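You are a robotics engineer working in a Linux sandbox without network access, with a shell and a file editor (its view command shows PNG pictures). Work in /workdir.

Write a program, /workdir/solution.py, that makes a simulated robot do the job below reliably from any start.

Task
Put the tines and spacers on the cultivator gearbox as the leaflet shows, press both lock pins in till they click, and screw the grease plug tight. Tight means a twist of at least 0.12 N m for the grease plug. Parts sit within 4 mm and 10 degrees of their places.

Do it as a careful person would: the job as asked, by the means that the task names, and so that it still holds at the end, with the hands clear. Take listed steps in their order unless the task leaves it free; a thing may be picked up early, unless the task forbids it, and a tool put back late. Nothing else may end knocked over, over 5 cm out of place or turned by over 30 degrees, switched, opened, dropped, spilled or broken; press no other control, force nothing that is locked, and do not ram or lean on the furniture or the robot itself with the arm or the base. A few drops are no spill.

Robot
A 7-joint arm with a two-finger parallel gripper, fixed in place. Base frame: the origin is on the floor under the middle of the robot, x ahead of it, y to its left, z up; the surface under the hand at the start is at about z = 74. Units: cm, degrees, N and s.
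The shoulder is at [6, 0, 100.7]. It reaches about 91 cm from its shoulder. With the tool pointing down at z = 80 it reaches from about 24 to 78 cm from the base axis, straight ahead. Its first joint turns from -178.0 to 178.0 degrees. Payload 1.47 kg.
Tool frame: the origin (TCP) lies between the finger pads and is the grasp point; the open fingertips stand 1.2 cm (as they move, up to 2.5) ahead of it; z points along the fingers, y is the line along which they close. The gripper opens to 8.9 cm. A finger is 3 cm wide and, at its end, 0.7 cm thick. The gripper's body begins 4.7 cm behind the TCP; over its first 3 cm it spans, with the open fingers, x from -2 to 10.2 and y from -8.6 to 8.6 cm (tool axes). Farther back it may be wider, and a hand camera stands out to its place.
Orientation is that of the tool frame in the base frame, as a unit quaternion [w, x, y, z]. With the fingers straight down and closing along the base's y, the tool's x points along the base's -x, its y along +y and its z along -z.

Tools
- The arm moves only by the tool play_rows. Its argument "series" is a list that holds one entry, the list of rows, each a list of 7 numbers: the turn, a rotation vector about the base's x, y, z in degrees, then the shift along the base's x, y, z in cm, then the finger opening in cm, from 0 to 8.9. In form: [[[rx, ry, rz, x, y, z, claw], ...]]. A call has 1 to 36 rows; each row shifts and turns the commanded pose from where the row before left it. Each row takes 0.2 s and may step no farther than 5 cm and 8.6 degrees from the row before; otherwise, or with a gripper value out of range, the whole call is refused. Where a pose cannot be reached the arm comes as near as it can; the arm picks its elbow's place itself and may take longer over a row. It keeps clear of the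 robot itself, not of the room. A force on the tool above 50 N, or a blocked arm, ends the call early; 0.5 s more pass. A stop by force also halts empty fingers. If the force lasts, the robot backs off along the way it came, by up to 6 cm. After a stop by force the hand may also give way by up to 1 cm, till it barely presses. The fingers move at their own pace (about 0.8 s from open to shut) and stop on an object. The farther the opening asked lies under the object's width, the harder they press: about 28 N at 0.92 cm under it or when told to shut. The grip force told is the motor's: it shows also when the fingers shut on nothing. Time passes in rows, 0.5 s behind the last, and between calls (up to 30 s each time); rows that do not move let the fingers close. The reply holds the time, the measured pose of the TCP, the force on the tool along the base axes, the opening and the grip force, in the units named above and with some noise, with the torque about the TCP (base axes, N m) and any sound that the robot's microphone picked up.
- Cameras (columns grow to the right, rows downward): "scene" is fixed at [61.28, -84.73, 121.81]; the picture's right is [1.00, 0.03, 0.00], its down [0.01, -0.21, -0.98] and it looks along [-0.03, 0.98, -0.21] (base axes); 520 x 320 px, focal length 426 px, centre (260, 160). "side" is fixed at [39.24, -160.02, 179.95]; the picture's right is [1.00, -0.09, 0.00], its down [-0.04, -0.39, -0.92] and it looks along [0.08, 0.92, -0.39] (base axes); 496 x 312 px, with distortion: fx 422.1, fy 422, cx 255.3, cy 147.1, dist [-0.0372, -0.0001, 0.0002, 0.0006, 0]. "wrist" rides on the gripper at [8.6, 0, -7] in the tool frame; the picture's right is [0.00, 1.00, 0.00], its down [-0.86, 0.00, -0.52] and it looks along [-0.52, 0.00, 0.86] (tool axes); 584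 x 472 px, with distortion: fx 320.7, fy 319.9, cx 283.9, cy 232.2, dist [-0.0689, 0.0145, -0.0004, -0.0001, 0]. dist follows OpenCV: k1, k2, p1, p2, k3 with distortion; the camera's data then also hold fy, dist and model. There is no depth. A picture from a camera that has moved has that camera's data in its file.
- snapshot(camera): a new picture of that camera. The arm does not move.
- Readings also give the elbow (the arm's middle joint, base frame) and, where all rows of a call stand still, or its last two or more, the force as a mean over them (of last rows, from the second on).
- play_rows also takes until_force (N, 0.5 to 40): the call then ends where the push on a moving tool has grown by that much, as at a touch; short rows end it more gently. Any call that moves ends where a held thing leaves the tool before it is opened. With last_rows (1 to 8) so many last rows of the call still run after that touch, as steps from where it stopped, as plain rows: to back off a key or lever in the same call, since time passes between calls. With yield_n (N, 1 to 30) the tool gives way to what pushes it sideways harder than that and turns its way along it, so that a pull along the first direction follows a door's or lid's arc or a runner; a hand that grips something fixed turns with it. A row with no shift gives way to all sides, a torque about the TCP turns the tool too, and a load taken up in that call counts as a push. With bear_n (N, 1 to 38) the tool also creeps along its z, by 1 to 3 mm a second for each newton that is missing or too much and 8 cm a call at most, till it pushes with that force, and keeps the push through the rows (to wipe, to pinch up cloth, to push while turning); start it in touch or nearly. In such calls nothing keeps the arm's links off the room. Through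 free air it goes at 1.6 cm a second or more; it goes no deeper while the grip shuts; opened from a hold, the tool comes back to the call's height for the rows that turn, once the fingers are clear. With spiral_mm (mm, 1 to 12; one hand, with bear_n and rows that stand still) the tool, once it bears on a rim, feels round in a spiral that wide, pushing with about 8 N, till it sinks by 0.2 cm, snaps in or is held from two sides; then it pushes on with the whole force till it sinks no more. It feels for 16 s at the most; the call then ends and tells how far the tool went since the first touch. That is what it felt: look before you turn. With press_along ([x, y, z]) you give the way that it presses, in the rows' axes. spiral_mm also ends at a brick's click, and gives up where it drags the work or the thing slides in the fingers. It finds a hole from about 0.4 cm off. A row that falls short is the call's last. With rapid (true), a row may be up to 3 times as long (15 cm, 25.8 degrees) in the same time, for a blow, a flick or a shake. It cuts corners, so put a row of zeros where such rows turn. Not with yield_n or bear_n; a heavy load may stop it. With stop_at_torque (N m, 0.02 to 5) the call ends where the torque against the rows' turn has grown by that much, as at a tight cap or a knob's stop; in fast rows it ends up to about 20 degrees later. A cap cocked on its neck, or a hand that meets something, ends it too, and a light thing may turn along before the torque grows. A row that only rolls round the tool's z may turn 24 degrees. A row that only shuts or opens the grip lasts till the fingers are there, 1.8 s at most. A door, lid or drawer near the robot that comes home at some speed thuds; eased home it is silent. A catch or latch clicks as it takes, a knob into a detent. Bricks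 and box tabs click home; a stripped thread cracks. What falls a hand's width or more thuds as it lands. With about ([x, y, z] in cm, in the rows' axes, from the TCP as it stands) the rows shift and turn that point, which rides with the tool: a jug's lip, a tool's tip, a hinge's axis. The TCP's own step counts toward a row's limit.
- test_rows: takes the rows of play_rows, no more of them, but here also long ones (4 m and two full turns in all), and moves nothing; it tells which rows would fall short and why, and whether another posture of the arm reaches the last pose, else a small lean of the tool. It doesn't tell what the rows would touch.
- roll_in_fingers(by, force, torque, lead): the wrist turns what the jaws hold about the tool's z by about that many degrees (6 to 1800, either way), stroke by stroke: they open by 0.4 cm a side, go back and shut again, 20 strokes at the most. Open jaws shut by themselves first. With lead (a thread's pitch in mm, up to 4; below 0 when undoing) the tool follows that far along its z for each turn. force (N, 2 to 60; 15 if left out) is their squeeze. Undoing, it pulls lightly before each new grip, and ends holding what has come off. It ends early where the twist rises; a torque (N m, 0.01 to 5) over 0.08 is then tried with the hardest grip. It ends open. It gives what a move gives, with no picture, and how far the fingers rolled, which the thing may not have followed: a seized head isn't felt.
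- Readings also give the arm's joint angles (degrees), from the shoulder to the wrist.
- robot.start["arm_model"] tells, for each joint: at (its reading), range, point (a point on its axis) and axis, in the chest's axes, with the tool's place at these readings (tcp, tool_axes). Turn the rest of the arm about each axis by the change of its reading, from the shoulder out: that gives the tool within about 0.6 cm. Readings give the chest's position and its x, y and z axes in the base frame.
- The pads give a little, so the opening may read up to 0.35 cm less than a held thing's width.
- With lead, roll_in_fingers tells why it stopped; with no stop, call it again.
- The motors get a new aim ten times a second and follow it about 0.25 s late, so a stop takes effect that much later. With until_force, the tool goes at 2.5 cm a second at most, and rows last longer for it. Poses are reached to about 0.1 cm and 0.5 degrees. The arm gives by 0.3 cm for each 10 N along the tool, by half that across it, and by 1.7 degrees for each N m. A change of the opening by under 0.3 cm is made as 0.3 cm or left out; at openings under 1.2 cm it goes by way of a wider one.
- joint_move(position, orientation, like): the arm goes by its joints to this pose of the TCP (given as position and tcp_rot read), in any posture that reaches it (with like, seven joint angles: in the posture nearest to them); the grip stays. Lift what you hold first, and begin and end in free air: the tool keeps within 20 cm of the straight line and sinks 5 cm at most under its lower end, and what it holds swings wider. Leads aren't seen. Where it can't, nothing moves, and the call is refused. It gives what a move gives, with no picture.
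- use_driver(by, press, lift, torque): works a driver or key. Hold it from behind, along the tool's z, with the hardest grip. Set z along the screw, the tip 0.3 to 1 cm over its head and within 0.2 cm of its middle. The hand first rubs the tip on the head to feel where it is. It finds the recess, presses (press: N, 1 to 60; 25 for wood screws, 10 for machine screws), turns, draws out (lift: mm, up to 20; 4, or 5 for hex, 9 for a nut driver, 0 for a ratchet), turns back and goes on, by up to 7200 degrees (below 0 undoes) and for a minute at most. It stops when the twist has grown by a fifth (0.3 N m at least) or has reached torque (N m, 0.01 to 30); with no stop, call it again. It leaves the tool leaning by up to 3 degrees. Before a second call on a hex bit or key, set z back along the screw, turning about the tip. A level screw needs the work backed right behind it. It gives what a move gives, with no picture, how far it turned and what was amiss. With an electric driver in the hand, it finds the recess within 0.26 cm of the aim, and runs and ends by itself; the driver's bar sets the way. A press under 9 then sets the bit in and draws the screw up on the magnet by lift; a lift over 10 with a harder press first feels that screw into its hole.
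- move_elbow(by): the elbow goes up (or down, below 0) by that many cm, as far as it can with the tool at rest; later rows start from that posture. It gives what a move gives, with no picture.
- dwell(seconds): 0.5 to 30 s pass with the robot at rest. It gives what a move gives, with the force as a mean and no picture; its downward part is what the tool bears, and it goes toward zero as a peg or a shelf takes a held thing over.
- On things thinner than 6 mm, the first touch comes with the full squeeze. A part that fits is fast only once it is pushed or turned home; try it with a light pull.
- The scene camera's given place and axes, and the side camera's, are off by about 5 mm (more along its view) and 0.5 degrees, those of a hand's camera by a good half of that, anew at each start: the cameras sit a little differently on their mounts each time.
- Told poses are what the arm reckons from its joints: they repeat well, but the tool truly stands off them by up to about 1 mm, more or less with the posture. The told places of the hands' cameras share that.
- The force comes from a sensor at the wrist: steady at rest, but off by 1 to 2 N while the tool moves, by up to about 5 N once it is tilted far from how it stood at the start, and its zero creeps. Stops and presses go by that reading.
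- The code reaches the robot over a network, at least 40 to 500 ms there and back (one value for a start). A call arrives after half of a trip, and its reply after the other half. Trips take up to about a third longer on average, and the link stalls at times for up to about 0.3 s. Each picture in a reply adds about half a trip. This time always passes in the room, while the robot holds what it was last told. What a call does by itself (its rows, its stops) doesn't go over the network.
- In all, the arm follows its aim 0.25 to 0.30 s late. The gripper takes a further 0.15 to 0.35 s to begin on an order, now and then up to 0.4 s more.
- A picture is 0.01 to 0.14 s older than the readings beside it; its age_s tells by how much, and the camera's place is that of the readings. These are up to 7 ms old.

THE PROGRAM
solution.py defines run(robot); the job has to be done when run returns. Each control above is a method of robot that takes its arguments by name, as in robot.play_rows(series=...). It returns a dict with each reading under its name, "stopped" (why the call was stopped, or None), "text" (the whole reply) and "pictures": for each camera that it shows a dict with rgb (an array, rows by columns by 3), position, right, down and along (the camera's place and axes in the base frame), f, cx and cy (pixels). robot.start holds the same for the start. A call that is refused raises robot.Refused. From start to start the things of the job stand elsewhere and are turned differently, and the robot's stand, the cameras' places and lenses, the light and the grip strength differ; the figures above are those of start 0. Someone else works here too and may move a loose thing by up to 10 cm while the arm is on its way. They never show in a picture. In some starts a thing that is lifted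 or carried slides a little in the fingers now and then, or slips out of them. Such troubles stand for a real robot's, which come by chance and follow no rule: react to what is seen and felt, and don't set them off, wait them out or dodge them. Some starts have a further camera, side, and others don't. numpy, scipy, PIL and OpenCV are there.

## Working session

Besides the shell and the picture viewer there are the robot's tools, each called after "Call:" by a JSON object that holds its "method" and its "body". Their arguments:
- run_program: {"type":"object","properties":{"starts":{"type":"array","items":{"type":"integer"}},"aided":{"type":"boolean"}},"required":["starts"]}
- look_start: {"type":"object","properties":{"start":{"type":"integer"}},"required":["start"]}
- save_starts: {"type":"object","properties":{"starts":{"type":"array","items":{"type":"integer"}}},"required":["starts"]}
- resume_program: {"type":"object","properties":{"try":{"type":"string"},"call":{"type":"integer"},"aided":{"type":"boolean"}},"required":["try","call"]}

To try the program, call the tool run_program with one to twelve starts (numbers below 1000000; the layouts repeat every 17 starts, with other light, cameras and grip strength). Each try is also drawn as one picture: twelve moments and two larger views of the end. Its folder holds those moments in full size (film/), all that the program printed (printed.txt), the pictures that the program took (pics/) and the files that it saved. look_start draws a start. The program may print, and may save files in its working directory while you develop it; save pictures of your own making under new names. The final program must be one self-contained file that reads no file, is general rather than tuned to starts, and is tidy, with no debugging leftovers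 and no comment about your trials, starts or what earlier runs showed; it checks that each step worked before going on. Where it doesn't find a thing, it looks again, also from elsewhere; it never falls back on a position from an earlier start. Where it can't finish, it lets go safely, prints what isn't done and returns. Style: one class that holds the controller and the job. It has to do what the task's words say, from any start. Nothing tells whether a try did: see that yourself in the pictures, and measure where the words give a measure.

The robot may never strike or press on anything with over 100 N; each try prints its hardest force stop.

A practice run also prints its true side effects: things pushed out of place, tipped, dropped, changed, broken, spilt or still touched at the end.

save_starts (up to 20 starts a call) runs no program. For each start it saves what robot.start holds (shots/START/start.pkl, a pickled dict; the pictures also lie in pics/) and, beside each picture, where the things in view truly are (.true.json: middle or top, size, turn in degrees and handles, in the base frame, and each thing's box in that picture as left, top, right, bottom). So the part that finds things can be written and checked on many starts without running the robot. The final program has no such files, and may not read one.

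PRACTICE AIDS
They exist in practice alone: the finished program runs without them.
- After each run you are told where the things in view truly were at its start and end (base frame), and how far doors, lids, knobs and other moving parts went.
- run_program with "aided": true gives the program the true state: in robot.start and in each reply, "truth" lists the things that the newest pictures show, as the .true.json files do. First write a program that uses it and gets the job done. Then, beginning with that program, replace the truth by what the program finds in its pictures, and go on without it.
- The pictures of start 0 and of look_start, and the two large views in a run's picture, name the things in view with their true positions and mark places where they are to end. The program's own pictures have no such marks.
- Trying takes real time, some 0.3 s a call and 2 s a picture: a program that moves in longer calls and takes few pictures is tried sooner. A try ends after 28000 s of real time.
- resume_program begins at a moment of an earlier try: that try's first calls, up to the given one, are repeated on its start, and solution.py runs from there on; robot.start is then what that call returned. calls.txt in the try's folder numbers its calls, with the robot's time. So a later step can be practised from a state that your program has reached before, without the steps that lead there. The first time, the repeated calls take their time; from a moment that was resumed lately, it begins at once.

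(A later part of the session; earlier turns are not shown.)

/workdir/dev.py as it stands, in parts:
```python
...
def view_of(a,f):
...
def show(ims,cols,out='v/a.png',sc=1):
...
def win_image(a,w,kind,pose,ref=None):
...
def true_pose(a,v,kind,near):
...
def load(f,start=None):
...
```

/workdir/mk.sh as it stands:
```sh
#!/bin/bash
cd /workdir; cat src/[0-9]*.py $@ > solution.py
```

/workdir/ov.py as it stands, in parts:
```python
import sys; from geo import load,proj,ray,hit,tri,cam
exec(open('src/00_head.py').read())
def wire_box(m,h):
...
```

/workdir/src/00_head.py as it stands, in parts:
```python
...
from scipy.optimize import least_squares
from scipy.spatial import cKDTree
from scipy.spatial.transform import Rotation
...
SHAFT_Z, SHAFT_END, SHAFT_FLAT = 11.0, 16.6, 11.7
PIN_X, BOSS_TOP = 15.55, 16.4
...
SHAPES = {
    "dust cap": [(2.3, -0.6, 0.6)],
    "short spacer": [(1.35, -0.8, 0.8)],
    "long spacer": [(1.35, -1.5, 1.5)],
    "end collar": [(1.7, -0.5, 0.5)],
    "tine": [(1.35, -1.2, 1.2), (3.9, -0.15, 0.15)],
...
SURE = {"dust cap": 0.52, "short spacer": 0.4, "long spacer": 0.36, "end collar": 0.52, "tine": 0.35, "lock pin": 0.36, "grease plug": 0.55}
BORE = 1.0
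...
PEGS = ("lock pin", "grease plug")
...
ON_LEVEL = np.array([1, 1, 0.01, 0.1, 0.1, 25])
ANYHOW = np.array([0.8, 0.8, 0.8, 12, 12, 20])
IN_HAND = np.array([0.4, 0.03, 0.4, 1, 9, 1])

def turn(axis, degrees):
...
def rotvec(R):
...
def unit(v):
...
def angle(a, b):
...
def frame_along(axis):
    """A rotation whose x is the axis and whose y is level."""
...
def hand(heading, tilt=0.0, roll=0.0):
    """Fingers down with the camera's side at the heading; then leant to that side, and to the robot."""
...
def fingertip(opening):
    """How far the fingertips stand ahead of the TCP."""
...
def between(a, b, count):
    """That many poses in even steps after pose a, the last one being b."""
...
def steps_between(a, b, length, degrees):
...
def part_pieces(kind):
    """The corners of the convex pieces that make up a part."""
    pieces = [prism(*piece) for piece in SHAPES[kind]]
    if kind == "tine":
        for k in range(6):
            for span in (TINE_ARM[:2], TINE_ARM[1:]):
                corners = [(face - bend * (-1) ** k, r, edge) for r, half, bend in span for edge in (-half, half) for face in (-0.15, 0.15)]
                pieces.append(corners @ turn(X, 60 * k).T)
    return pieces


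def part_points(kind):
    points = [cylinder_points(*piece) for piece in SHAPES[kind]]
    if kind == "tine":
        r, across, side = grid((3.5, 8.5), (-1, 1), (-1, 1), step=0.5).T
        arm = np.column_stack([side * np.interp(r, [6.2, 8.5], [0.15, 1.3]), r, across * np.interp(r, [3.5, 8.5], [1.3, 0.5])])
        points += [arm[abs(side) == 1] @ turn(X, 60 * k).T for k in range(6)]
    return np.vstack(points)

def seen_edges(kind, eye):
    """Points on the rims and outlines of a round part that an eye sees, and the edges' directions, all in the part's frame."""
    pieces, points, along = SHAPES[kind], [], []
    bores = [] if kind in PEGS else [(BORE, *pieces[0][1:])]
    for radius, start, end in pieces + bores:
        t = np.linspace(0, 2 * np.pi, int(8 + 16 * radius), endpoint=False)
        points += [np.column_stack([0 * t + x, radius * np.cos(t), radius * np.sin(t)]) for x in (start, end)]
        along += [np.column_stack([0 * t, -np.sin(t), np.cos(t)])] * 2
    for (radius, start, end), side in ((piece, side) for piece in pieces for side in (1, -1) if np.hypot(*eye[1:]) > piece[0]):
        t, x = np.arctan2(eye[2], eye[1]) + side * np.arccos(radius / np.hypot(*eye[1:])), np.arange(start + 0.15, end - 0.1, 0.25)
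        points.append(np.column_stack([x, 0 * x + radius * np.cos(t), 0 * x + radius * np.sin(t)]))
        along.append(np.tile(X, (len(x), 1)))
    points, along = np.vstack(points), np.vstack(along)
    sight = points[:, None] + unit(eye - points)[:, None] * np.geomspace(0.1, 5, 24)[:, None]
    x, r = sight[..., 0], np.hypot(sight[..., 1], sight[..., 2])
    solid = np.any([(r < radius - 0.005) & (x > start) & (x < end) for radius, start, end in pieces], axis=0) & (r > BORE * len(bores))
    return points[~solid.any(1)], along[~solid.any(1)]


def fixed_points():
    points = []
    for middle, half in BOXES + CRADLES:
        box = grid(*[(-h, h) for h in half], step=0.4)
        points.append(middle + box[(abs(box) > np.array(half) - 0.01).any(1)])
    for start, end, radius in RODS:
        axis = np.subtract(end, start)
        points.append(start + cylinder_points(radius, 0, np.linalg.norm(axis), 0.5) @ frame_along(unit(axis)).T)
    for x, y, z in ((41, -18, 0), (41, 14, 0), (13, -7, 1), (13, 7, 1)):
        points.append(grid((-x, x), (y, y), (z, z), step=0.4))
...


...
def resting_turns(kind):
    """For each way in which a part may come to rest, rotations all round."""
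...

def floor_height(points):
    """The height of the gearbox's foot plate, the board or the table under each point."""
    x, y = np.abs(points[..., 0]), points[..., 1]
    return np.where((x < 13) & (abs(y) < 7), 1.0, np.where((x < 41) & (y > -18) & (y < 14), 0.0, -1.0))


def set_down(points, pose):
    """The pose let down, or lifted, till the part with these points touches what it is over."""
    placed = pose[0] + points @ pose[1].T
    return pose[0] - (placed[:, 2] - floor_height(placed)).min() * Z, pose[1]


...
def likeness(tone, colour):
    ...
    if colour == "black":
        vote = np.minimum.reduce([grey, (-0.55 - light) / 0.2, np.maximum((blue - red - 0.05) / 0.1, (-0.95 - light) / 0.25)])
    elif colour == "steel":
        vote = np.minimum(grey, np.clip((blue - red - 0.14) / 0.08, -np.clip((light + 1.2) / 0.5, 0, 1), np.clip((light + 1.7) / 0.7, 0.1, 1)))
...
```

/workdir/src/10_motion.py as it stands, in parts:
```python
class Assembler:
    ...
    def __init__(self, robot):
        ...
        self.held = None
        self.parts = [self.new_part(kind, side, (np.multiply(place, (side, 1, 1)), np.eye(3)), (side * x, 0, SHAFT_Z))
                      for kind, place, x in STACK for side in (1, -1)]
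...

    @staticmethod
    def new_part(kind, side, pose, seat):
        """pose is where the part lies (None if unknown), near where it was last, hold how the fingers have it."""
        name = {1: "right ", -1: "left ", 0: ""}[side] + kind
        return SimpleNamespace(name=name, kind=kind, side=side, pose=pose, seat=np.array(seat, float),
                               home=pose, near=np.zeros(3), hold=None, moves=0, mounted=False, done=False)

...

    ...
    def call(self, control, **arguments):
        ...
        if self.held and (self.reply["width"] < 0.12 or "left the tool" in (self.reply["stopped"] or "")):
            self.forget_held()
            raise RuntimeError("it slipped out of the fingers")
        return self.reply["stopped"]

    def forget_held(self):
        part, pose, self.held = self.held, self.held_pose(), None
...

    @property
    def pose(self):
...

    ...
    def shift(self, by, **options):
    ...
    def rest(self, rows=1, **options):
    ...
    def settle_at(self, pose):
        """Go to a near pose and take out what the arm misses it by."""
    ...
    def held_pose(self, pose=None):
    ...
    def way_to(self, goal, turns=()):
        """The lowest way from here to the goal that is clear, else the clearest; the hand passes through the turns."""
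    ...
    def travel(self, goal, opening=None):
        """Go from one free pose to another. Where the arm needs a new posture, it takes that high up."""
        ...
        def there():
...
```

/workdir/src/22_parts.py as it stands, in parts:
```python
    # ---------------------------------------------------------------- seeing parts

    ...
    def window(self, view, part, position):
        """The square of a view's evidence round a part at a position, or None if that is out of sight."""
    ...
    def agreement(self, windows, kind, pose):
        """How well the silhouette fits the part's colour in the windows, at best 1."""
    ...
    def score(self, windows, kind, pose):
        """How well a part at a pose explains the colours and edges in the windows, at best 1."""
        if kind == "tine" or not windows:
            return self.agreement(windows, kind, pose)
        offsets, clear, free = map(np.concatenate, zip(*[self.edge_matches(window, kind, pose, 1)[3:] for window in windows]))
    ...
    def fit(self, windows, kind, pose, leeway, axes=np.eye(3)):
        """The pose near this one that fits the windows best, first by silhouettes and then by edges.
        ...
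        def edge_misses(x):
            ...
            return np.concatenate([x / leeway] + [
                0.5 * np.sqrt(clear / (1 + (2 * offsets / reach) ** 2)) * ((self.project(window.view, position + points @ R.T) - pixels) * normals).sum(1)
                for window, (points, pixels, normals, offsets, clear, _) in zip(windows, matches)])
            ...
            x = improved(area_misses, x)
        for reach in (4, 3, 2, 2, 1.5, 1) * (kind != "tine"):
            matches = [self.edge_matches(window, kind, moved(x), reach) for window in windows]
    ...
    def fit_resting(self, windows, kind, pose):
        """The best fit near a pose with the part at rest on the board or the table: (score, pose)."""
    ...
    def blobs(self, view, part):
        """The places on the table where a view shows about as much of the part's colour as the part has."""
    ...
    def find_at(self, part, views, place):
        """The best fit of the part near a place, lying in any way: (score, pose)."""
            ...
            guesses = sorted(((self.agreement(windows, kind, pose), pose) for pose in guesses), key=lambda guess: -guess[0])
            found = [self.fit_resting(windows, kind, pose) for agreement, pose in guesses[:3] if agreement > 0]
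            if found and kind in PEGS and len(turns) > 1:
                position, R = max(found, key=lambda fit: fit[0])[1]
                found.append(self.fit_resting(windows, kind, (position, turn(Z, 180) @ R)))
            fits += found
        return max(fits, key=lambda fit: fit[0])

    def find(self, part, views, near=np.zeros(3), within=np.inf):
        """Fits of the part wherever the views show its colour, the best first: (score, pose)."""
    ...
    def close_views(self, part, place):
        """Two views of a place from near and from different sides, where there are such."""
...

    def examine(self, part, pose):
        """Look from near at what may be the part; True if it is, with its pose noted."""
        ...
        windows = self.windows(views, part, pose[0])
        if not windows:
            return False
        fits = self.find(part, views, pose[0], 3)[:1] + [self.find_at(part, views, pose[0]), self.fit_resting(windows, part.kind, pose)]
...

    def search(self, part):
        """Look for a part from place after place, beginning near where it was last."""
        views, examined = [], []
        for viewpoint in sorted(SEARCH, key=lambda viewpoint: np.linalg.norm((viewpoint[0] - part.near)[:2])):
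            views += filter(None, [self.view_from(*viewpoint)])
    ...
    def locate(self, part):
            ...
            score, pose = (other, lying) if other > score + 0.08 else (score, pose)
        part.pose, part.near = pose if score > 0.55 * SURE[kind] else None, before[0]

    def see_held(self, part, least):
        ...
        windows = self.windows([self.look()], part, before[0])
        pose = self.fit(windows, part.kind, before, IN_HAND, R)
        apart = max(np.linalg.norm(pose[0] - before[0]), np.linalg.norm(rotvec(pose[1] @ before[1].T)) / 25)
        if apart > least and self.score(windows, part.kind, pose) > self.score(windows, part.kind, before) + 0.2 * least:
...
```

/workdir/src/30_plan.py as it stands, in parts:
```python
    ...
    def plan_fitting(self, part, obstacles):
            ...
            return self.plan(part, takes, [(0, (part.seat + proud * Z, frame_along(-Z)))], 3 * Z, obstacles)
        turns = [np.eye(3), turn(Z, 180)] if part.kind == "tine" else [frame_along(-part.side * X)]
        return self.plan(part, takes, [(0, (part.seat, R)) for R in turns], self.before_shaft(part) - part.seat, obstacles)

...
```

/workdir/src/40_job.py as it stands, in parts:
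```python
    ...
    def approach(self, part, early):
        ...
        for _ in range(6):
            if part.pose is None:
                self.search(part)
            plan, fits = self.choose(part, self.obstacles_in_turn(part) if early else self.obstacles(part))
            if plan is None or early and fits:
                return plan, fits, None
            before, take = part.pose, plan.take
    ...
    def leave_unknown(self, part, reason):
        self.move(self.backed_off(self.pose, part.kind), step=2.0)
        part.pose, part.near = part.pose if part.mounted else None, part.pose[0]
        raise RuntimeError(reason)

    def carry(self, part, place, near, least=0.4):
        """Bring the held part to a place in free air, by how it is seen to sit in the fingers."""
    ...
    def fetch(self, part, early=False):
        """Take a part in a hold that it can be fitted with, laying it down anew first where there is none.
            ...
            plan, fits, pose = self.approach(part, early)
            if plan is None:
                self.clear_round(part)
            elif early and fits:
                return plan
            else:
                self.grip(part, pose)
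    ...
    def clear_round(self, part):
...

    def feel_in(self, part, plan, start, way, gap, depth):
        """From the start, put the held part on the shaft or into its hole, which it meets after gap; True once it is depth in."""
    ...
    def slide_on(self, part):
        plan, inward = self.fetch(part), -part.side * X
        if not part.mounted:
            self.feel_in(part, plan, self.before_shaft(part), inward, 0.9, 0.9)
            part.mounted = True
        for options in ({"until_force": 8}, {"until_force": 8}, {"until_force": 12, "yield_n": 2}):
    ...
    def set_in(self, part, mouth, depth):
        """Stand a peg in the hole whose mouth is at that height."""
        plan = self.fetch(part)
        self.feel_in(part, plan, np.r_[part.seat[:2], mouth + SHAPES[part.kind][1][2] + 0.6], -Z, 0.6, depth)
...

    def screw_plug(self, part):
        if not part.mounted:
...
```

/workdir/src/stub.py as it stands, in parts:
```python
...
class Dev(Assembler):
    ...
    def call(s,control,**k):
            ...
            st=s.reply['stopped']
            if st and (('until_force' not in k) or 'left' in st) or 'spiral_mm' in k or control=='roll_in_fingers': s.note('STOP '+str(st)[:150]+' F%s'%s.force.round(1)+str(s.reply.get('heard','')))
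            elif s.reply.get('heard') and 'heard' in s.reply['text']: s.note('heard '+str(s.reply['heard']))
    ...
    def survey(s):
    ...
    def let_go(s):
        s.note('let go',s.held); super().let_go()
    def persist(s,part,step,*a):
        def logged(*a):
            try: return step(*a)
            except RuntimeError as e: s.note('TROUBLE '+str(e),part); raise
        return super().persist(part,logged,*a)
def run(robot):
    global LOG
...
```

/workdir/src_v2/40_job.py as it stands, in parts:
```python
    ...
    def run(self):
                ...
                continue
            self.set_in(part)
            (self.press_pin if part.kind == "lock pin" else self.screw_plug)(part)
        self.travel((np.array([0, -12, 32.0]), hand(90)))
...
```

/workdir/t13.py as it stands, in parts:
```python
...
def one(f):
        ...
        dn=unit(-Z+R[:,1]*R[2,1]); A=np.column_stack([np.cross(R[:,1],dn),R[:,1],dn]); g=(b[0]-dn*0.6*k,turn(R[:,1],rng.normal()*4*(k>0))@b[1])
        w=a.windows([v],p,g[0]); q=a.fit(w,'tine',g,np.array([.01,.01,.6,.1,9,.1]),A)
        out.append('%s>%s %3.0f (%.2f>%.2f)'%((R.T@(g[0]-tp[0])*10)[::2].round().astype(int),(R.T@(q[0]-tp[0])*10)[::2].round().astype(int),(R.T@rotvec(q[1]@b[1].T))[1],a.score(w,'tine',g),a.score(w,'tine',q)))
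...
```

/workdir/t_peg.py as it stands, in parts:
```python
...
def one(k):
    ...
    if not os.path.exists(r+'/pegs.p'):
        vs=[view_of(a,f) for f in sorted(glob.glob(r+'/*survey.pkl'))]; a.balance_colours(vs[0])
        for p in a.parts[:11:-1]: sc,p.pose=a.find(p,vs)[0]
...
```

```bash
cd /workdir && cp -r src src_v3 && python - <<'E'
f='src/00_head.py'; s=open(f).read()
s=s.replace('''    points, along = np.vstack(points), np.vstack(along)
    sight =''','''    if kind == "tine":
        corners = np.array(part_pieces(kind)[2:])
        a, b = corners[:, :4, None], corners[:, 4:, None]
        points = points[:2] + points[4:8] + [(a + (b - a) * np.array([0.2, 0.5, 0.8])[:, None]).reshape(-1, 3)]
        along = along[:2] + along[4:8] + [np.repeat(unit(b - a).reshape(-1, 3), 3, axis=0)]
    points, along = np.vstack(points), np.vstack(along)
    if kind == "tine":
        keep = np.ones(len(points), bool)
        for piece in part_pieces(kind)[1:]:
            planes = ConvexHull(piece).equations
            out, rate = points @ planes[:, :3].T + planes[:, 3] + 0.01, unit(eye - points) @ planes[:, :3].T + 1e-9
            keep &= np.where(rate < 0, -out / rate, 0).max(1).clip(0) > np.where(rate > 0, -out / rate, 99).min(1)
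        points, along = points[keep], along[keep]
    sight =''').replace("import cKDTree","import ConvexHull, cKDTree")
open(f,'w').write(s)
f='src/22_parts.py'; s=open(f).read()
s=s.replace('''(4, 3, 2, 2, 1.5, 1) * (kind != "tine")''','''(4, 3, 2, 2, 1.5, 1)''')
s=s.replace('''0.5 * np.sqrt(clear / (1''','''0.5 * np.linalg.norm(position + points @ R.T - window.eye, axis=1) / np.linalg.norm(position - window.eye) * np.sqrt(clear / (1''')
open(f,'w').write(s)
f='t13.py'; s=open(f).read()
s=s.replace("np.array([.01,.01,.6,.1,9,.1])","np.array([.2,.1,.6,1,9,1])")
open(f,'w').write(s)
E
export OMP_NUM_THREADS=1 OPENBLAS_NUM_THREADS=1; time python t13.py
```

```text
start0/022_he [-1  1]>[-1  0]   3 (0.27>0.45) | [-1 -5]>[ 0 -1]   3 (0.35>0.45) | [ -1 -11]>[ 0 -2]   3 (0.23>0.45)
start0/024_he [2 0]>[ 2 -1]  -1 (0.15>0.15) | [-2 -5]>[ 2 -1]  -1 (-0.00>0.15) | [-6 -9]>[ -8 -12] -12 (-0.06>0.12)
start0/030_he [-1  2]>[-1  0]   4 (0.16>0.44) | [ 0 -4]>[0 0]   4 (0.32>0.43) | [  1 -10]>[ 1 -2]   4 (0.20>0.39)
start0/032_he [2 0]>[1 0]  -1 (0.15>0.15) | [-2 -4]>[1 0]  -1 (-0.02>0.15) | [-6 -9]>[ -9 -12] -13 (-0.07>0.12)
start1/022_he [0 1]>[1 3]   4 (0.27>0.44) | [ 1 -5]>[2 1]   4 (0.25>0.42) | [  2 -11]>[2 0]   4 (0.14>0.41)
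start1/024_he [1 0]>[2 0]   4 (0.21>0.33) | [ 3 -6]>[ 4 -4]   3 (0.26>0.31) | [  5 -11]>[ 6 -8]   3 (0.21>0.27)
start1/030_he [0 2]>[0 3]   4 (0.26>0.44) | [ 1 -4]>[1 2]   4 (0.29>0.44) | [  2 -10]>[1 0]   4 (0.17>0.42)
start1/032_he [0 0]>[1 1]  -2 (0.06>0.14) | [-4 -5]>[-2 -4]   3 (-0.03>-0.00) | [-8 -9]>[-2 -5]   3 (-0.09>0.00)
start12/024_h [0 0]>[1 0]   4 (0.18>0.33) | [ 2 -5]>[ 3 -2]   4 (0.16>0.29) | [  4 -11]>[ 5 -7]   3 (0.09>0.22)
start12/026_h [-2  0]>[0 2]   4 (0.33>0.49) | [-1 -6]>[0 1]   4 (0.20>0.48) | [  0 -12]>[ 2 -2]   3 (0.10>0.45)
start12/032_h [1 1]>[0 0]   1 (0.19>0.20) | [-3 -4]>[-1 -1]   2 (0.12>0.21) | [-7 -8]>[-2 -3]   1 (-0.02>0.20)
start12/034_h [-1  0]>[ 1 -1]   4 (0.23>0.36) | [ 1 -6]>[ 3 -3]   4 (0.24>0.34) | [  3 -11]>[ 4 -7]   3 (0.18>0.30)
start4/022_he [-1  1]>[0 1]   4 (0.31>0.50) | [-1 -5]>[1 1]   4 (0.26>0.50) | [ -1 -11]>[ 1 -1]   4 (0.16>0.48)
start4/024_he [0 2]>[0 2]   4 (0.28>0.53) | [ 0 -4]>[1 1]   4 (0.28>0.52) | [  0 -10]>[2 0]   4 (0.18>0.52)
start4/030_he [-2  1]>[-1  2]   4 (0.18>0.42) | [-1 -5]>[0 1]   4 (0.19>0.41) | [  0 -11]>[ 1 -1]   4 (0.09>0.39)
start4/032_he [-1  1]>[0 2]   4 (0.21>0.46) | [ 0 -4]>[1 0]   3 (0.23>0.45) | [  1 -10]>[ 2 -2]   3 (0.13>0.43)
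start6/032_he [0 1]>[0 2]   4 (0.20>0.47) | [ 1 -5]>[1 1]   4 (0.30>0.46) | [  2 -11]>[ 3 -1]   4 (0.19>0.44)
start6/034_he [ 1 -5]>[ 2 -1]   4 (0.40>0.54) | [  1 -11]>[ 2 -1]   4 (0.23>0.53) | [  1 -17]>[ 3 -5]   3 (0.12>0.51)
start6/040_he [1 1]>[2 1]   3 (0.19>0.36) | [ 2 -4]>[ 3 -1]   3 (0.22>0.34) | [  4 -10]>[ 5 -6]   3 (0.15>0.28)
start6/042_he [1 2]>[1 1]   4 (0.25>0.48) | [ 2 -4]>[2 0]   4 (0.32>0.46) | [  3 -10]>[ 3 -1]   4 (0.22>0.44)
real	0m7.412s
user	0m12.275s
sys	0m0.300s
```

```bash
cd /workdir && python - <<'E'
def edit(f,*pairs):
    s=open(f).read()
    for a,b in pairs:
        assert s.count(a)==1,(f,a,s.count(a))
        s=s.replace(a,b)
    open(f,'w').write(s)
open('ed.py','w').write('''def edit(f,*pairs):
    f='/workdir/src/'+f; s=open(f).read()
    for a,b in pairs:
        assert s.count(a)==1,(f,a,s.count(a))
        s=s.replace(a,b)
    open(f,'w').write(s)
def swap(f,start,end,new):
    f='/workdir/src/'+f; s=open(f).read(); i=s.index(start); j=s.index(end,i+len(start)) if end else len(s)
    open(f,'w').write(s[:i]+new+s[j:])
''')
from ed import *
swap('00_head.py','def seen_edges','def fixed_points','''def seen_edges(kind, eye):
    """Points on the rims and outlines of a part that an eye sees, and the edges' directions, all in the part's frame."""
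    pieces, points, along = SHAPES[kind][:1 if kind == "tine" else 2], [], []
    bores = [] if kind in PEGS else [(BORE, *pieces[0][1:])]
    for radius, start, end in pieces + bores:
        t = np.linspace(0, 2 * np.pi, int(8 + 16 * radius), endpoint=False)
        points += [np.column_stack([0 * t + x, radius * np.cos(t), radius * np.sin(t)]) for x in (start, end)]
        along += [np.column_stack([0 * t, -np.sin(t), np.cos(t)])] * 2
    for (radius, start, end), side in ((piece, side) for piece in pieces for side in (1, -1) if np.hypot(*eye[1:]) > piece[0]):
        t, x = np.arctan2(eye[2], eye[1]) + side * np.arccos(radius / np.hypot(*eye[1:])), np.arange(start + 0.15, end - 0.1, 0.25)
        points.append(np.column_stack([x, 0 * x + radius * np.cos(t), 0 * x + radius * np.sin(t)]))
        along.append(np.tile(X, (len(x), 1)))
    plates = part_pieces(kind)[len(pieces):]
    for corners in plates[1:]:
        points += [corners[:4] + t * (corners[4:] - corners[:4]) for t in (0.2, 0.5, 0.8)]
        along += [unit(corners[4:] - corners[:4])] * 3
    points, along = np.vstack(points), np.vstack(along)
    sight = points[:, None] + unit(eye - points)[:, None] * np.geomspace(0.1, 5, 24)[:, None]
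    x, r = sight[..., 0], np.hypot(sight[..., 1], sight[..., 2])
    solid = np.any([(r < radius - 0.005) & (x > start) & (x < end) for radius, start, end in pieces], axis=0)
    seen = ~(solid & (r > BORE * len(bores))).any(1)
    for planes in (ConvexHull(corners).equations for corners in plates):
        out, rate = points @ planes[:, :3].T + planes[:, 3] + 0.01, unit(eye - points) @ planes[:, :3].T + 1e-9
        seen &= np.where(rate < 0, -out / rate, 0).max(1) > np.where(rate > 0, -out / rate, 99).min(1)
    return points[seen], along[seen]


''')
swap('00_head.py','def floor_height','def set_down','''def floor_height(points):
    """The height of the plug's seat, the gearbox's foot plate, the board or the table under each point."""
    x, y = np.abs(points[..., 0]), points[..., 1]
    levels = [(np.hypot(x, y) < 0.55, BOSS_TOP - 0.4), (np.hypot(x, y) < 1.1, BOSS_TOP),
              ((x < 13) & (abs(y) < 7), 1.0), ((x < 41) & (y > -18) & (y < 14), 0.0)]
    return np.select(*zip(*levels), -1.0)


''')
edit('00_head.py',('IN_HAND = np.array([0.4, 0.03, 0.4, 1, 9, 1])','IN_HAND = np.array([0.3, 0.06, 0.6, 1, 9, 1])'))
swap('10_motion.py','        self.parts = [self.new_part','    # ------','''        self.parts = [self.new_part(kind, side, (side * x, 0, SHAFT_Z), (np.multiply(place, (side, 1, 1)), np.eye(3)))
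                      for kind, place, x in STACK for side in (1, -1)]
        self.parts += [self.new_part("lock pin", side, (side * PIN_X, 0, SHAFT_FLAT + 0.95)) for side in (1, -1)]
        self.parts += [self.new_part("grease plug", 0, (0, 0, BOSS_TOP + 1.15))]

    @staticmethod
    def new_part(kind, side, seat, home=None):
        """A part meets its shaft or hole at mouth, and goes the way from there to its seat.

        pose is where it lies (None if unknown), last where it was before that, hold how the fingers have it."""
        if kind in PEGS:
            way, mouth = -Z, (*seat[:2], (SHAFT_FLAT if side else BOSS_TOP) + SHAPES[kind][1][2])
        else:
            way, mouth = -side * X, (side * (SHAFT_END + SHAPES[kind][0][2]), *seat[1:])
        return SimpleNamespace(name={1: "right ", -1: "left ", 0: ""}[side] + kind, kind=kind, side=side, way=way,
                               mouth=np.array(mouth), seat=np.array(seat), home=home, pose=home, last=(np.zeros(3), np.eye(3)),
                               hold=None, moves=0, mounted=False, done=False)

''')
swap('10_motion.py','    def forget_held','    @property','''    @staticmethod
    def lose(part):
        part.pose, part.last = None, part.pose or part.last

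''')
edit('10_motion.py',('''            self.forget_held()
''','''            self.held.pose, self.held.last, self.held = None, self.held_pose(), None
'''))
edit('22_parts.py',('''        if kind == "tine" or not windows:
            return self.agreement(windows, kind, pose)''','''        if not windows:
            return 0.0'''),
('''in guesses[:3] if agreement > 0]
            if found and kind in PEGS and len(turns) > 1:
                position, R = max(found, key=lambda fit: fit[0])[1]
                found.append(self.fit_resting(windows, kind, (position, turn(Z, 180) @ R)))
            fits += found
''','''in guesses[:3 if kind == "tine" else 12] if agreement > 0.1]
            fits += found
'''),('''            found = [self.fit_resting''','''            fits += [self.fit_resting'''),('''            fits += found
''',''))
swap('22_parts.py','    def examine','    def search','''    def examine(self, part, guess):
        """Look from near at what may be the part; True if it is, with its pose noted."""
        part.pose, kind = guess, part.kind
        views, part.pose = self.close_views(part, guess[0]), None
        fits = [self.find(part, views, guess[0], 3)[0], self.find_at(part, views, guess[0])]
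        for pose in filter(None, [max(fits, key=lambda fit: fit[0])[1], guess]):
            windows = self.windows(views, part, pose[0])
            propped = self.fit(windows, kind, pose, ANYHOW)
            fits.append((self.score(windows, kind, propped) - 0.06, propped))
        score, pose = max(fits, key=lambda fit: fit[0])
        if score > SURE[kind]:
            part.pose, part.mounted = pose, self.off_seat(part, pose[0]) < 0.45 and abs(pose[1][:, 0] @ part.way) > 0.93
        return score > SURE[kind]

    @staticmethod
    def off_seat(part, position):
        """How far a position is from the way between a part's mouth and its seat."""
        depth = np.clip((position - part.mouth) @ part.way, 0.3, (part.seat - part.mouth) @ part.way)
        return np.linalg.norm(part.mouth + depth * part.way - position)

''')
edit('22_parts.py',('''        views, examined = [], []
''','''        if self.off_seat(part, part.last[0]) < 2 and self.examine(part, part.last):
            return
        views, examined = [], []
'''),('viewpoint[0] - part.near','viewpoint[0] - part.last[0]'),
('''part.pose, part.near = pose if score > 0.55 * SURE[kind] else None, before[0]''','''part.pose, part.last = pose if score > 0.55 * SURE[kind] else None, before'''),
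('''        pose = self.fit(windows, part.kind, before, IN_HAND, R)
''','''        across = unit(np.cross(Z + 0.01 * R[:, 2], R[:, 1]))
        pose = self.fit(windows, part.kind, before, IN_HAND, np.column_stack([across, R[:, 1], np.cross(across, R[:, 1])]))
'''))
edit('30_plan.py',('''    @staticmethod
    def before_shaft(part):
        return np.array([part.side * (SHAFT_END + SHAPES[part.kind][0][2] + 0.9), 0, SHAFT_Z])

''',''),('[frame_along(-part.side * X)]','[frame_along(part.way)]'),('self.before_shaft(part) - part.seat','part.mouth - part.way - part.seat'))
edit('40_job.py',('''        part.pose, part.near = part.pose if part.mounted else None, part.pose[0]
        raise''','''        self.lose(part)
        raise'''),('''            part.pose, part.near = part.pose if part.mounted else None, part.pose[0]
''','''            self.lose(part)
'''))
swap('40_job.py','    def feel_in','    def screw_plug','''    def feel_in(self, part, plan, gap, depth, push):
        """From a gap before its mouth, put the held part that deep on the shaft or into its hole."""
        def gone():
            return (self.held_pose()[0] - part.mouth) @ part.way

        for least in (0.4, 0.1, 0.1):
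            self.carry(part, (part.mouth - gap * part.way, plan.place[1]), plan.put[1], least)
            for attempt in range(3):
                if attempt == 2:
                    self.rest(30, bear_n=8, spiral_mm=5, press_along=(self.axes @ part.way).tolist())
                if gone() < depth:
                    self.shift(part.way * (depth + 0.7 - gone()), step=0.2, until_force=push)
                if gone() > depth:
                    part.mounted = True
                    return
            self.shift(-part.way * (gap + gone()), step=0.5)
        raise RuntimeError("it does not go in")

    def slide_on(self, part):
        plan = self.fetch(part)
        if not part.mounted:
            self.feel_in(part, plan, 0.9, 0.9, 6)
        for options in ({"until_force": 8}, {"until_force": 8}, {"until_force": 12, "yield_n": 2}):
            self.shift(part.way * ((part.seat - self.held_pose()[0]) @ part.way + 0.3), step=0.5, **options)
            short = (part.seat - self.held_pose()[0]) @ part.way
            if short < 0.15:
                break
        self.let_go()
        part.pose = (part.seat - max(short, 0) * part.way, plan.place[1])
        if short > 0.3:
            raise RuntimeError("it stopped %.1f cm short of its place" % short)

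    def set_in(self, part):
        """Stand a peg in its hole, unless it is there."""
        plan = None if part.mounted and part.pose else self.fetch(part)
        if self.held:
            self.feel_in(part, plan, 0.6, 0.25 if part.kind == "lock pin" else 0.2, 4)
            self.let_go()

    def lock_pin(self, part):
        self.set_in(part)
        top = part.seat + 0.95 * Z
        above = (top + (2.6 + fingertip(0)) * Z + 0.7 * part.side * X, hand(0 if part.side > 0 else 180))
        self.travel(above, 0.0)
        for attempt in range(4):
            self.heard = ""
            self.settle_at(above)
            self.shift(-2.9 * Z, step=0.3, until_force=3)
            proud = self.pose[0][2] - fingertip(0) - top[2]
            if proud < -0.2:
                self.shift(3 * Z, step=1.5)
                self.lose(part)
                raise RuntimeError("it is not in its hole any more")
            if attempt < 2:
                self.shift(-(proud + 1.4) * Z, step=0.1, until_force=36, yield_n=2)
            else:
                self.rest(20, bear_n=38, yield_n=2)
            self.shift(3 * Z, step=1.5)
            if "snap" in self.heard or "click" in self.heard:
                part.pose = (part.seat, frame_along(-Z))
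                return
        raise RuntimeError("it does not click")

''')
edit('40_job.py',('''        if not part.mounted:
            self.set_in(part, BOSS_TOP, 0.2)
''','''        self.set_in(part)
'''),('''            if part.pose is None:
                self.search(part)
            plan, fits''','''            if part.pose is None:
                self.search(part)
            if part.kind in PEGS and part.mounted:
                return None, True, None
            plan, fits'''),
('''            if plan is None:
                self.clear_round(part)
            elif early and fits:
                return plan
''','''            if part.kind in PEGS and part.mounted or plan and early and fits:
                return plan
            if plan is None:
                self.clear_round(part)
'''),('plan = None if part.mounted and part.pose else self.fetch(part)','plan = self.fetch(part)'))
s=open('src/stub.py').read()
s=s.replace('''def run(robot):''','''    def travel(s,goal,opening=None):
        p=s.held
        if p and not p.mounted and DROPS.get(s.parts.index(p) if 0 else [q is p for q in s.parts].index(True),0)>getattr(p,'dropped',0):
            p.dropped=getattr(p,'dropped',0)+1
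            ps=[s.pose]+s.way_to(goal); ps=[q for a,b in zip(ps,ps[1:]) if np.linalg.norm(a[0]-b[0])>1e-6 or abs(a[1]-b[1]).max()>1e-6 for q in between(a,b,steps_between(a,b,3,7.5))]
            ps=ps[:16]; k=RNG.integers(0,len(ps)); ps=[s.pose]+ps[:k+3]
            rows=[[*s.axes@rotvec(b[1]@a[1].T),*s.axes@(b[0]-a[0]),s.opening if n<k else min(8.9,p.hold.width+1.2)] for n,(a,b) in enumerate(zip(ps,ps[1:]))]
            s.held=None; s.opening=min(8.9,p.hold.width+1.2); s.call('play_rows',series=[np.array(rows).tolist()]); s.rest(3)
            q=ps[min(k+1,len(ps)-1)]; p.pose,p.last=None,(q[0]+q[1]@p.hold.at,q[1]@p.hold.R)
            raise RuntimeError('INJECTED drop at %s'%p.last[0])
        return super().travel(goal,opening)
    def persist2(s,part,step,*a): pass
def run(robot):
    global RNG
    RNG=np.random.default_rng(SEED+int(abs(robot.start['position'][0])*1000))''').replace("    def persist2(s,part,step,*a): pass\n","")
s=s.replace('''    def persist(s,part,step,*a):
''','''    def persist(s,part,step,*a):
        if ONLY and [q is part for q in s.parts].index(True) not in ONLY: return
''').replace("s.parts.index(p) if 0 else ","").replace("NAMES={","ONLY=[]; DROPS={}; SEED=0\nNAMES={")
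s=s.replace("if st and (('until_force' not in k) or 'left' in st)","if st and (('until_force' not in k) or 'left' in st or 'limit' in st or k['until_force']>30)")
open('src/stub.py','w').write(s)
E
grep -n "near\b" src/[0-9]*.py | grep "part.near"; echo 'ONLY=[12,13,14]' > src/cfg.py; ./mk.sh src/stub.py src/cfg.py; python -m pyflakes solution.py 2>&1 | head; python -c "import solution"; export OMP_NUM_THREADS=1; python t12.py
```

```text
src/22_parts.py:166:        """The best fit of the part near a place, lying in any way: (score, pose)."""
python3.13: No module named pyflakes
near wrong 0.46 true 0.32 truefit 0.48 [-0.95 -0.3   0.  ] found 0.52 [  3.84 -11.81   1.34] [ 0.03  0.73 -0.68] 0.6s agr 0.67016494274085 0.755149483680112
survey wrong 0.66 true 0.46 truefit 0.76 [-0.95 -0.31  0.  ] found 0.76 [  3.95 -11.33   1.23] [-0.95 -0.31  0.  ] 2.0s agr 0.8376990273324475 0.8387064737877669
```

```bash
cd /workdir && python - <<'E'
from ed import *
edit('00_head.py',('''        vote = np.minimum.reduce([grey, (-0.55 - light) / 0.2, np.maximum((blue - red - 0.05) / 0.1, (-0.95 - light) / 0.25)])
''','''        light = light - np.clip(cv2.morphologyEx(light, cv2.MORPH_CLOSE, np.ones((71, 71))), -0.9, 0)
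        vote = np.minimum.reduce([grey, (-0.55 - light) / 0.2, np.maximum((blue - red - 0.05) / 0.1, (-0.95 - light) / 0.25)])
'''))
E
cat > t15.py <<'E'
from dev import *
from multiprocessing import Pool
fs=[f for k in sys.argv[1:] for f in sorted(glob.glob('runs/01[89]*/*%s.pkl'%k)+glob.glob('runs/0[2-9]*/*%s.pkl'%k))]
def one(f):
    a,v=load(f); name=' '.join(f[:-4].split('/')[-1].split('_')[2:]); held='held' in f
    p=a.held if held else [q for q in a.parts if q.name==name][0]
    b=a.held_pose() if held else p.pose; tp=true_pose(a,v,p.kind,b)
    if tp is None: return f+' no truth',None
    w=a.windows([v],p,b[0]); q=a.fit(w,p.kind,b,IN_HAND,a.pose[1]) if held else a.fit(w,p.kind,b,ON_LEVEL)
    o=(0,None) if held or p.kind=='tine' else a.find(p,[v],b[0],2.5)[0]
    return '%s %s>%s %2.0f (%.2f>%.2f) other %.2f %s'%(f[5:22],((b[0]-tp[0])*10).round().astype(int),((q[0]-tp[0])*10).round().astype(int),angle(q[1][:,0],tp[1][:,0]),a.score(w,p.kind,b),a.score(w,p.kind,q),o[0],o[1] and '%.0f'%angle(o[1][:,0],tp[1][:,0])),win_image(a,w[0],p.kind,q,tp)
with Pool(2) as P: r=P.map(one,fs)
print('\n'.join(x[0] for x in r)); show([x[1] for x in r if x[1] is not None][:24],4,sc=0.8)
E
export OMP_NUM_THREADS=1; python t12.py; python t15.py locate_grease_plug held_grease_plug 'locate*dust_cap'
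```

```text
near wrong 0.42 true 0.31 truefit 0.67 [-0.97 -0.25  0.  ] found 0.68 [  4.04 -11.18   1.23] [-0.96 -0.28  0.  ] 0.6s agr 0.7722481489164852 0.8025504350644911
survey wrong 0.63 true 0.43 truefit 0.73 [-0.95 -0.31  0.  ] found 0.74 [  3.95 -11.33   1.23] [-0.95 -0.31  0.  ] 2.2s agr 0.7711510167562183 0.7695368915511874multiprocessing.pool.RemoteTraceback: 
"""
Traceback (most recent call last):
  File "/workdir/t15.py", line 11, in one
    return '%s %s>%s %2.0f (%.2f>%.2f) other %.2f %s'%(f[5:22],((b[0]-tp[0])*10).round().astype(int),((q[0]-tp[0])*10).round().astype(int),angle(q[1][:,0],tp[1][:,0]),a.score(w,p.kind,b),a.score(w,p.kind,q),o[0],o[1] and '%.0f'%angle(o[1][:,0],tp[1][:,0])),win_image(a,w[0],p.kind,q,tp)
                                                                                                                                                                                                                                          ~~~~^^^^^
TypeError: tuple indices must be integers or slices, not tuple
"""

The above exception was the direct cause of the following exception:

Traceback (most recent call last):
  File "/workdir/t15.py", line 12, in <module>
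    with Pool(2) as P: r=P.map(one,fs)
                         ~~~~~^^^^^^^^
TypeError: tuple indices must be integers or slices, not tuple
```

View /workdir/v/a.png

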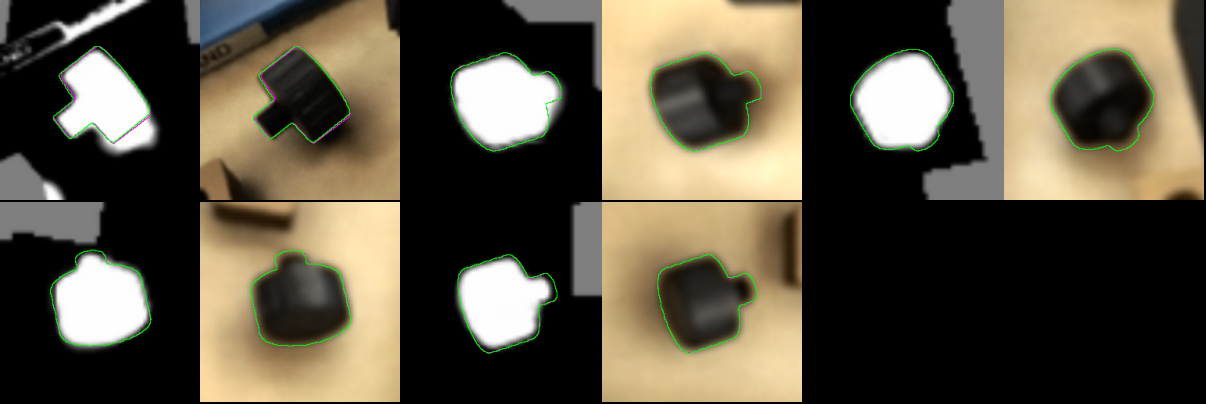

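```bash
cd /workdir && sed -i 's/angle(o\[1\]\[:,0\]/angle(o[1][1][:,0]/' t15.py; export OMP_NUM_THREADS=1; python t15.py locate_grease_plug held_grease_plug 'locate*dust_cap' 'held*dust_cap' 'locate*tine'; ./mk.sh src/stub.py src/cfg.py
```

```text
multiprocessing.pool.RemoteTraceback: 
"""
Traceback (most recent call last):
  File "/workdir/t15.py", line 11, in one
    return '%s %s>%s %2.0f (%.2f>%.2f) other %.2f %s'%(f[5:22],((b[0]-tp[0])*10).round().astype(int),((q[0]-tp[0])*10).round().astype(int),angle(q[1][:,0],tp[1][:,0]),a.score(w,p.kind,b),a.score(w,p.kind,q),o[0],o[1] and '%.0f'%angle(o[1][1][:,0],tp[1][:,0])),win_image(a,w[0],p.kind,q,tp)
                                                                                                                                                                                                                                                                                ~^^^
IndexError: list index out of range
"""

The above exception was the direct cause of the following exception:

Traceback (most recent call last):
  File "/workdir/t15.py", line 12, in <module>
    with Pool(2) as P: r=P.map(one,fs)
                         ~~~~~^^^^^^^^
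IndexError: list index out of range
```

Call:
{"method": "run_program", "body": {"starts": [12,4], "aided": true}}

```text
start 12: the program ran to its end; ended at 141 s after 73 calls; force stops 0; side effects: none; picture: runs/020_start12/film.png
truly, at the start (base frame, cm): dust cap middle [32.6, 44.6, 77.3], turned -135.0 degrees; short spacer middle [28.3, 48.8, 76.3], turned -135.0 degrees; star tine middle [37.1, 61.8, 82.7], turned 45.0 degrees; star tine middle [30.7, 68.2, 82.7], turned 45.0 degrees; dust cap middle [58.7, 18.4, 77.3], turned -135.0 degrees; short spacer middle [63.0, 14.2, 76.3], turned -135.0 degrees; star tine middle [76.0, 22.9, 82.7], turned 45.0 degrees; long spacer middle [67.7, 9.4, 76.3], turned -135.0 degrees; star tine middle [82.3, 16.6, 82.7], turned 45.0 degrees; end collar middle [72.4, 4.8, 76.7], turned -135.0 degrees; lock pin middle [43.5, 38.8, 75.6], turned 97.0 degrees; lock pin middle [56.1, 24.7, 75.6], turned 5.0 degrees; grease plug middle [49.3, 30.0, 76.2], turned 63.0 degrees
truly, at the end (base frame, cm): dust cap middle [32.6, 44.6, 77.3], turned -135.0 degrees; short spacer middle [28.3, 48.8, 76.3], turned -135.0 degrees; star tine middle [37.1, 61.8, 82.7], turned 45.0 degrees; long spacer middle [23.6, 53.6, 76.3], turned -135.0 degrees; star tine middle [30.7, 68.2, 82.7], turned 45.0 degrees; end collar middle [18.9, 58.2, 76.7], turned -135.0 degrees; dust cap middle [58.7, 18.4, 77.3], turned -135.0 degrees; star tine middle [76.0, 22.9, 82.7], turned 45.0 degrees; long spacer middle [67.7, 9.4, 76.3], turned -135.0 degrees; star tine middle [82.3, 16.6, 82.7], turned 45.0 degrees; end collar middle [72.4, 4.8, 76.7], turned -135.0 degrees; lock pin middle [43.5, 38.8, 75.6], turned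 97.0 degrees; grease plug middle [49.3, 30.0, 76.2], turned 63.0 degrees; cultivator gearbox middle [55.9, 41.7, 83.6], turned -45.0 degrees
Stopped: the left lock pin is nowhere to be seen
Not done: right dust cap, left dust cap, right short spacer, left short spacer, right tine, left tine, right long spacer, left long spacer, right tine, left tine, right end collar, left end collar, right lock pin, left lock pin, grease plug

start 4: the program ran to its end; ended at 342 s after 131 calls; force stops 0; side effects: none; picture: runs/020_start4/film.png
truly, at the start (base frame, cm): dust cap middle [25.5, 44.6, 77.3], turned -135.0 degrees; short spacer middle [21.2, 48.8, 76.3], turned -135.0 degrees; star tine middle [30.0, 61.8, 82.7], turned 45.0 degrees; star tine middle [23.6, 68.2, 82.7], turned 45.0 degrees; dust cap middle [51.7, 18.5, 77.3], turned -135.0 degrees; short spacer middle [55.9, 14.2, 76.3], turned -135.0 degrees; star tine middle [68.9, 23.0, 82.7], turned 45.0 degrees; long spacer middle [60.6, 9.5, 76.3], turned -135.0 degrees; star tine middle [75.3, 16.6, 82.7], turned 45.0 degrees; end collar middle [65.3, 4.8, 76.7], turned -135.0 degrees; lock pin middle [35.4, 39.2, 75.6], turned -29.0 degrees; lock pin middle [47.7, 26.5, 75.6], turned 79.0 degrees; grease plug middle [38.0, 25.6, 76.1], turned 78.0 degrees; cultivator gearbox middle [48.8, 41.7, 83.6], turned -45.0 degrees; tine kit board middle [46.3, 39.3, 78.3], turned -45.0 degrees
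truly, at the end (base frame, cm): dust cap middle [25.5, 44.6, 77.3], turned -135.0 degrees; short spacer middle [21.2, 48.8, 76.3], turned -135.0 degrees; star tine middle [30.0, 61.8, 82.7], turned 45.0 degrees; long spacer middle [16.5, 53.6, 76.3], turned -135.0 degrees; star tine middle [23.6, 68.2, 82.7], turned 45.0 degrees; end collar middle [11.8, 58.2, 76.7], turned -135.0 degrees; dust cap middle [51.7, 18.5, 77.3], turned -135.0 degrees; short spacer middle [55.9, 14.2, 76.3], turned -135.0 degrees; star tine middle [68.9, 23.0, 82.7], turned 45.0 degrees; long spacer middle [60.6, 9.5, 76.3], turned -135.0 degrees; star tine middle [75.3, 16.6, 82.7], turned 45.0 degrees; end collar middle [65.3, 4.8, 76.7], turned -135.0 degrees; lock pin middle [36.7, 51.7, 86.5], turned 155.0 degrees; lock pin middle [58.7, 29.7, 86.5], turned -136.0 degrees; grease plug middle [47.7, 40.7, 91.7], turned 91.0 degrees; cultivator gearbox middle [48.8, 41.7, 83.6], turned -45.0 degrees
All parts are on, both pins clicked and the plug is tight.
```

```bash
cd /workdir && cut -c1-200 runs/020_start12/log.txt; grep -E "STOP|heard" runs/020_start4/log.txt | cut -c1-250; cat > t16.py <<'E'
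from dev import *
r=sys.argv[1]
a,v=load(sorted(glob.glob(r+'/*.pkl'))[6])
vs=[view_of(a,f) for f in sorted(glob.glob(r+'/*survey.pkl'))]
for p in a.parts[12:]: p.pose=None
ims=[]
for p in a.parts[:11:-1]:
    fs=a.find(p,vs)
    for sc,q in fs[:4]:
        if q: print(p.name,'%.2f'%sc,q[0],q[1][:,0]); 
    if p.name=='left lock pin':
        for sc,q in fs[:3]:
            if q: ims+= [win_image(a,w,p.kind,q) for w in a.windows(vs,p,q[0])]
    p.pose=fs[0][1]
show(ims,4,sc=0.8)
E
export OMP_NUM_THREADS=1; python t16.py runs/020_start12
```

```text
  26 right lock pin search c [12.2  -8.05 25.  ] l22 h-2 w 8.89 j [-10 113  -4  40  78]
  48 right lock pin #9 examined [-5.74 -8.18  0.95] no  c [-7.31 -9.67 10.15] l20 h45 w 8.89 j [-22 124 -19  31  66]
  57 right lock pin #11 examined [ 12.92 -10.9    0.95] (array([ 13.02, -11.07,   0.63]), array([-0.77,  0.64,  0.  ])) err mm[-2  0  0] tilt 90/90 c [ 14.18 -10.86  10.34] l0 h-0 w 8.89 j [-32 104  1
  57 left lock pin search c [ 14.18 -10.86  10.34] l0 h-0 w 8.89 j [-32 104  18  53  57]
  76 left lock pin #14 examined [-5.75 -8.2   0.95] no  c [-7.1  -9.61 10.2 ] l20 h45 w 8.89 j [-41 124  -7  29  58]
 111  joint_move c [ 13.96 -11.01  26.02] l31 h90 w 8.89 j [-49 123  18  32 -36]
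 163  heard snap c [16.11  0.02 15.93] l4 h0 w 0.0 j [-4 81  5 70 70]
 212  heard snap c [-16.4    0.03  15.94] l1 h180 w 0.0 j [ 37  87 -22  66 -62]
 316  STOP None F[ 0.2  0.5 -0.1] c [-0.09  0.08 19.16] l1 h-71 w 3.76 j [ -2  89   1  68 159]
 338  STOP the twist at the wrist rose to the torque asked for F[ 0.4  0.5 -0.4] c [-0.04  0.02 19.15] l1 h89 w 3.76 j [20 90 -9 68  6]
grease plug 0.73 [  3.95 -11.33   1.23] [-0.95 -0.31  0.  ]
left lock pin 0.23 [ 13.36 -11.17   0.95] [ 0. -0.  1.]
```

View /workdir/v/a.png

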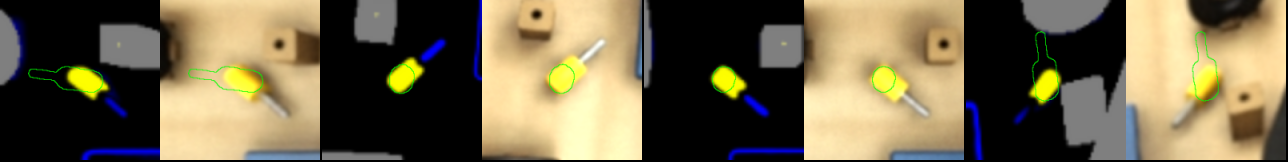

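```bash
cd /workdir && cat > t17.py <<'E'
from dev import *
r='runs/020_start12'
a,v=load(sorted(glob.glob(r+'/*.pkl'))[6])
vs=[view_of(a,f) for f in sorted(glob.glob(r+'/*survey.pkl'))]
for p in a.parts[12:]: p.pose=None
p=a.parts[13]
for v in vs: print(a.blobs(v,p))
for place in (a.blobs(vs[0],p)):
    w=a.windows(vs,p,place); print([x.shown for x in w])
    print([round(a.agreement(w,p.kind,set_down(a.points[p.kind],(place,R))),2) for R in resting_turns(p.kind)[0]])
    print(set_down(a.points[p.kind],(place,np.eye(3))))
print(floor_height(np.array([[0,-10,0.],[50,0,0],[5,0,0]])))
E
python t17.py
```

```text
[[ -5.78  -8.67   0.44]
 [ 13.36 -11.35   0.44]]
[[ -5.82  -8.59   0.44]
 [ 13.49 -11.26   0.44]]
[[ -5.71  -8.27   0.44]
 [ 13.61 -11.03   0.44]]
[[ -5.98  -8.68   0.44]
 [ 13.22 -11.23   0.44]]
[[ 12.91 -11.16   0.44]
 [ -6.37  -8.66   0.44]]
[np.float32(111.13723), np.float32(97.594696), np.float32(87.41243), np.float32(72.41792)]
[np.float64(-0.15), np.float64(-0.02), np.float64(0.03), np.float64(-0.03), np.float64(-0.12), np.float64(-0.19), np.float64(-0.15), np.float64(-0.06), np.float64(-0.08), np.float64(-0.08), np.float64(-0.15), np.float64(-0.21)]
(array([-5.78, -8.67,  0.63]), array([[1., 0., 0.],
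       [0., 1., 0.],
       [0., 0., 1.]]))
[np.float32(109.89009), np.float32(104.3822), np.float32(92.95467), np.float32(87.19446)]
[np.float64(-0.13), np.float64(-0.24), np.float64(-0.24), np.float64(-0.15), np.float64(-0.07), np.float64(-0.02), np.float64(-0.12), np.float64(-0.1), np.float64(-0.14), np.float64(-0.16), np.float64(-0.06), np.float64(-0.01)]
(array([ 13.36, -11.35,   0.63]), array([[1., 0., 0.],
       [0., 1., 0.],
       [0., 0., 1.]]))
[ 0. -1.  1.]
```

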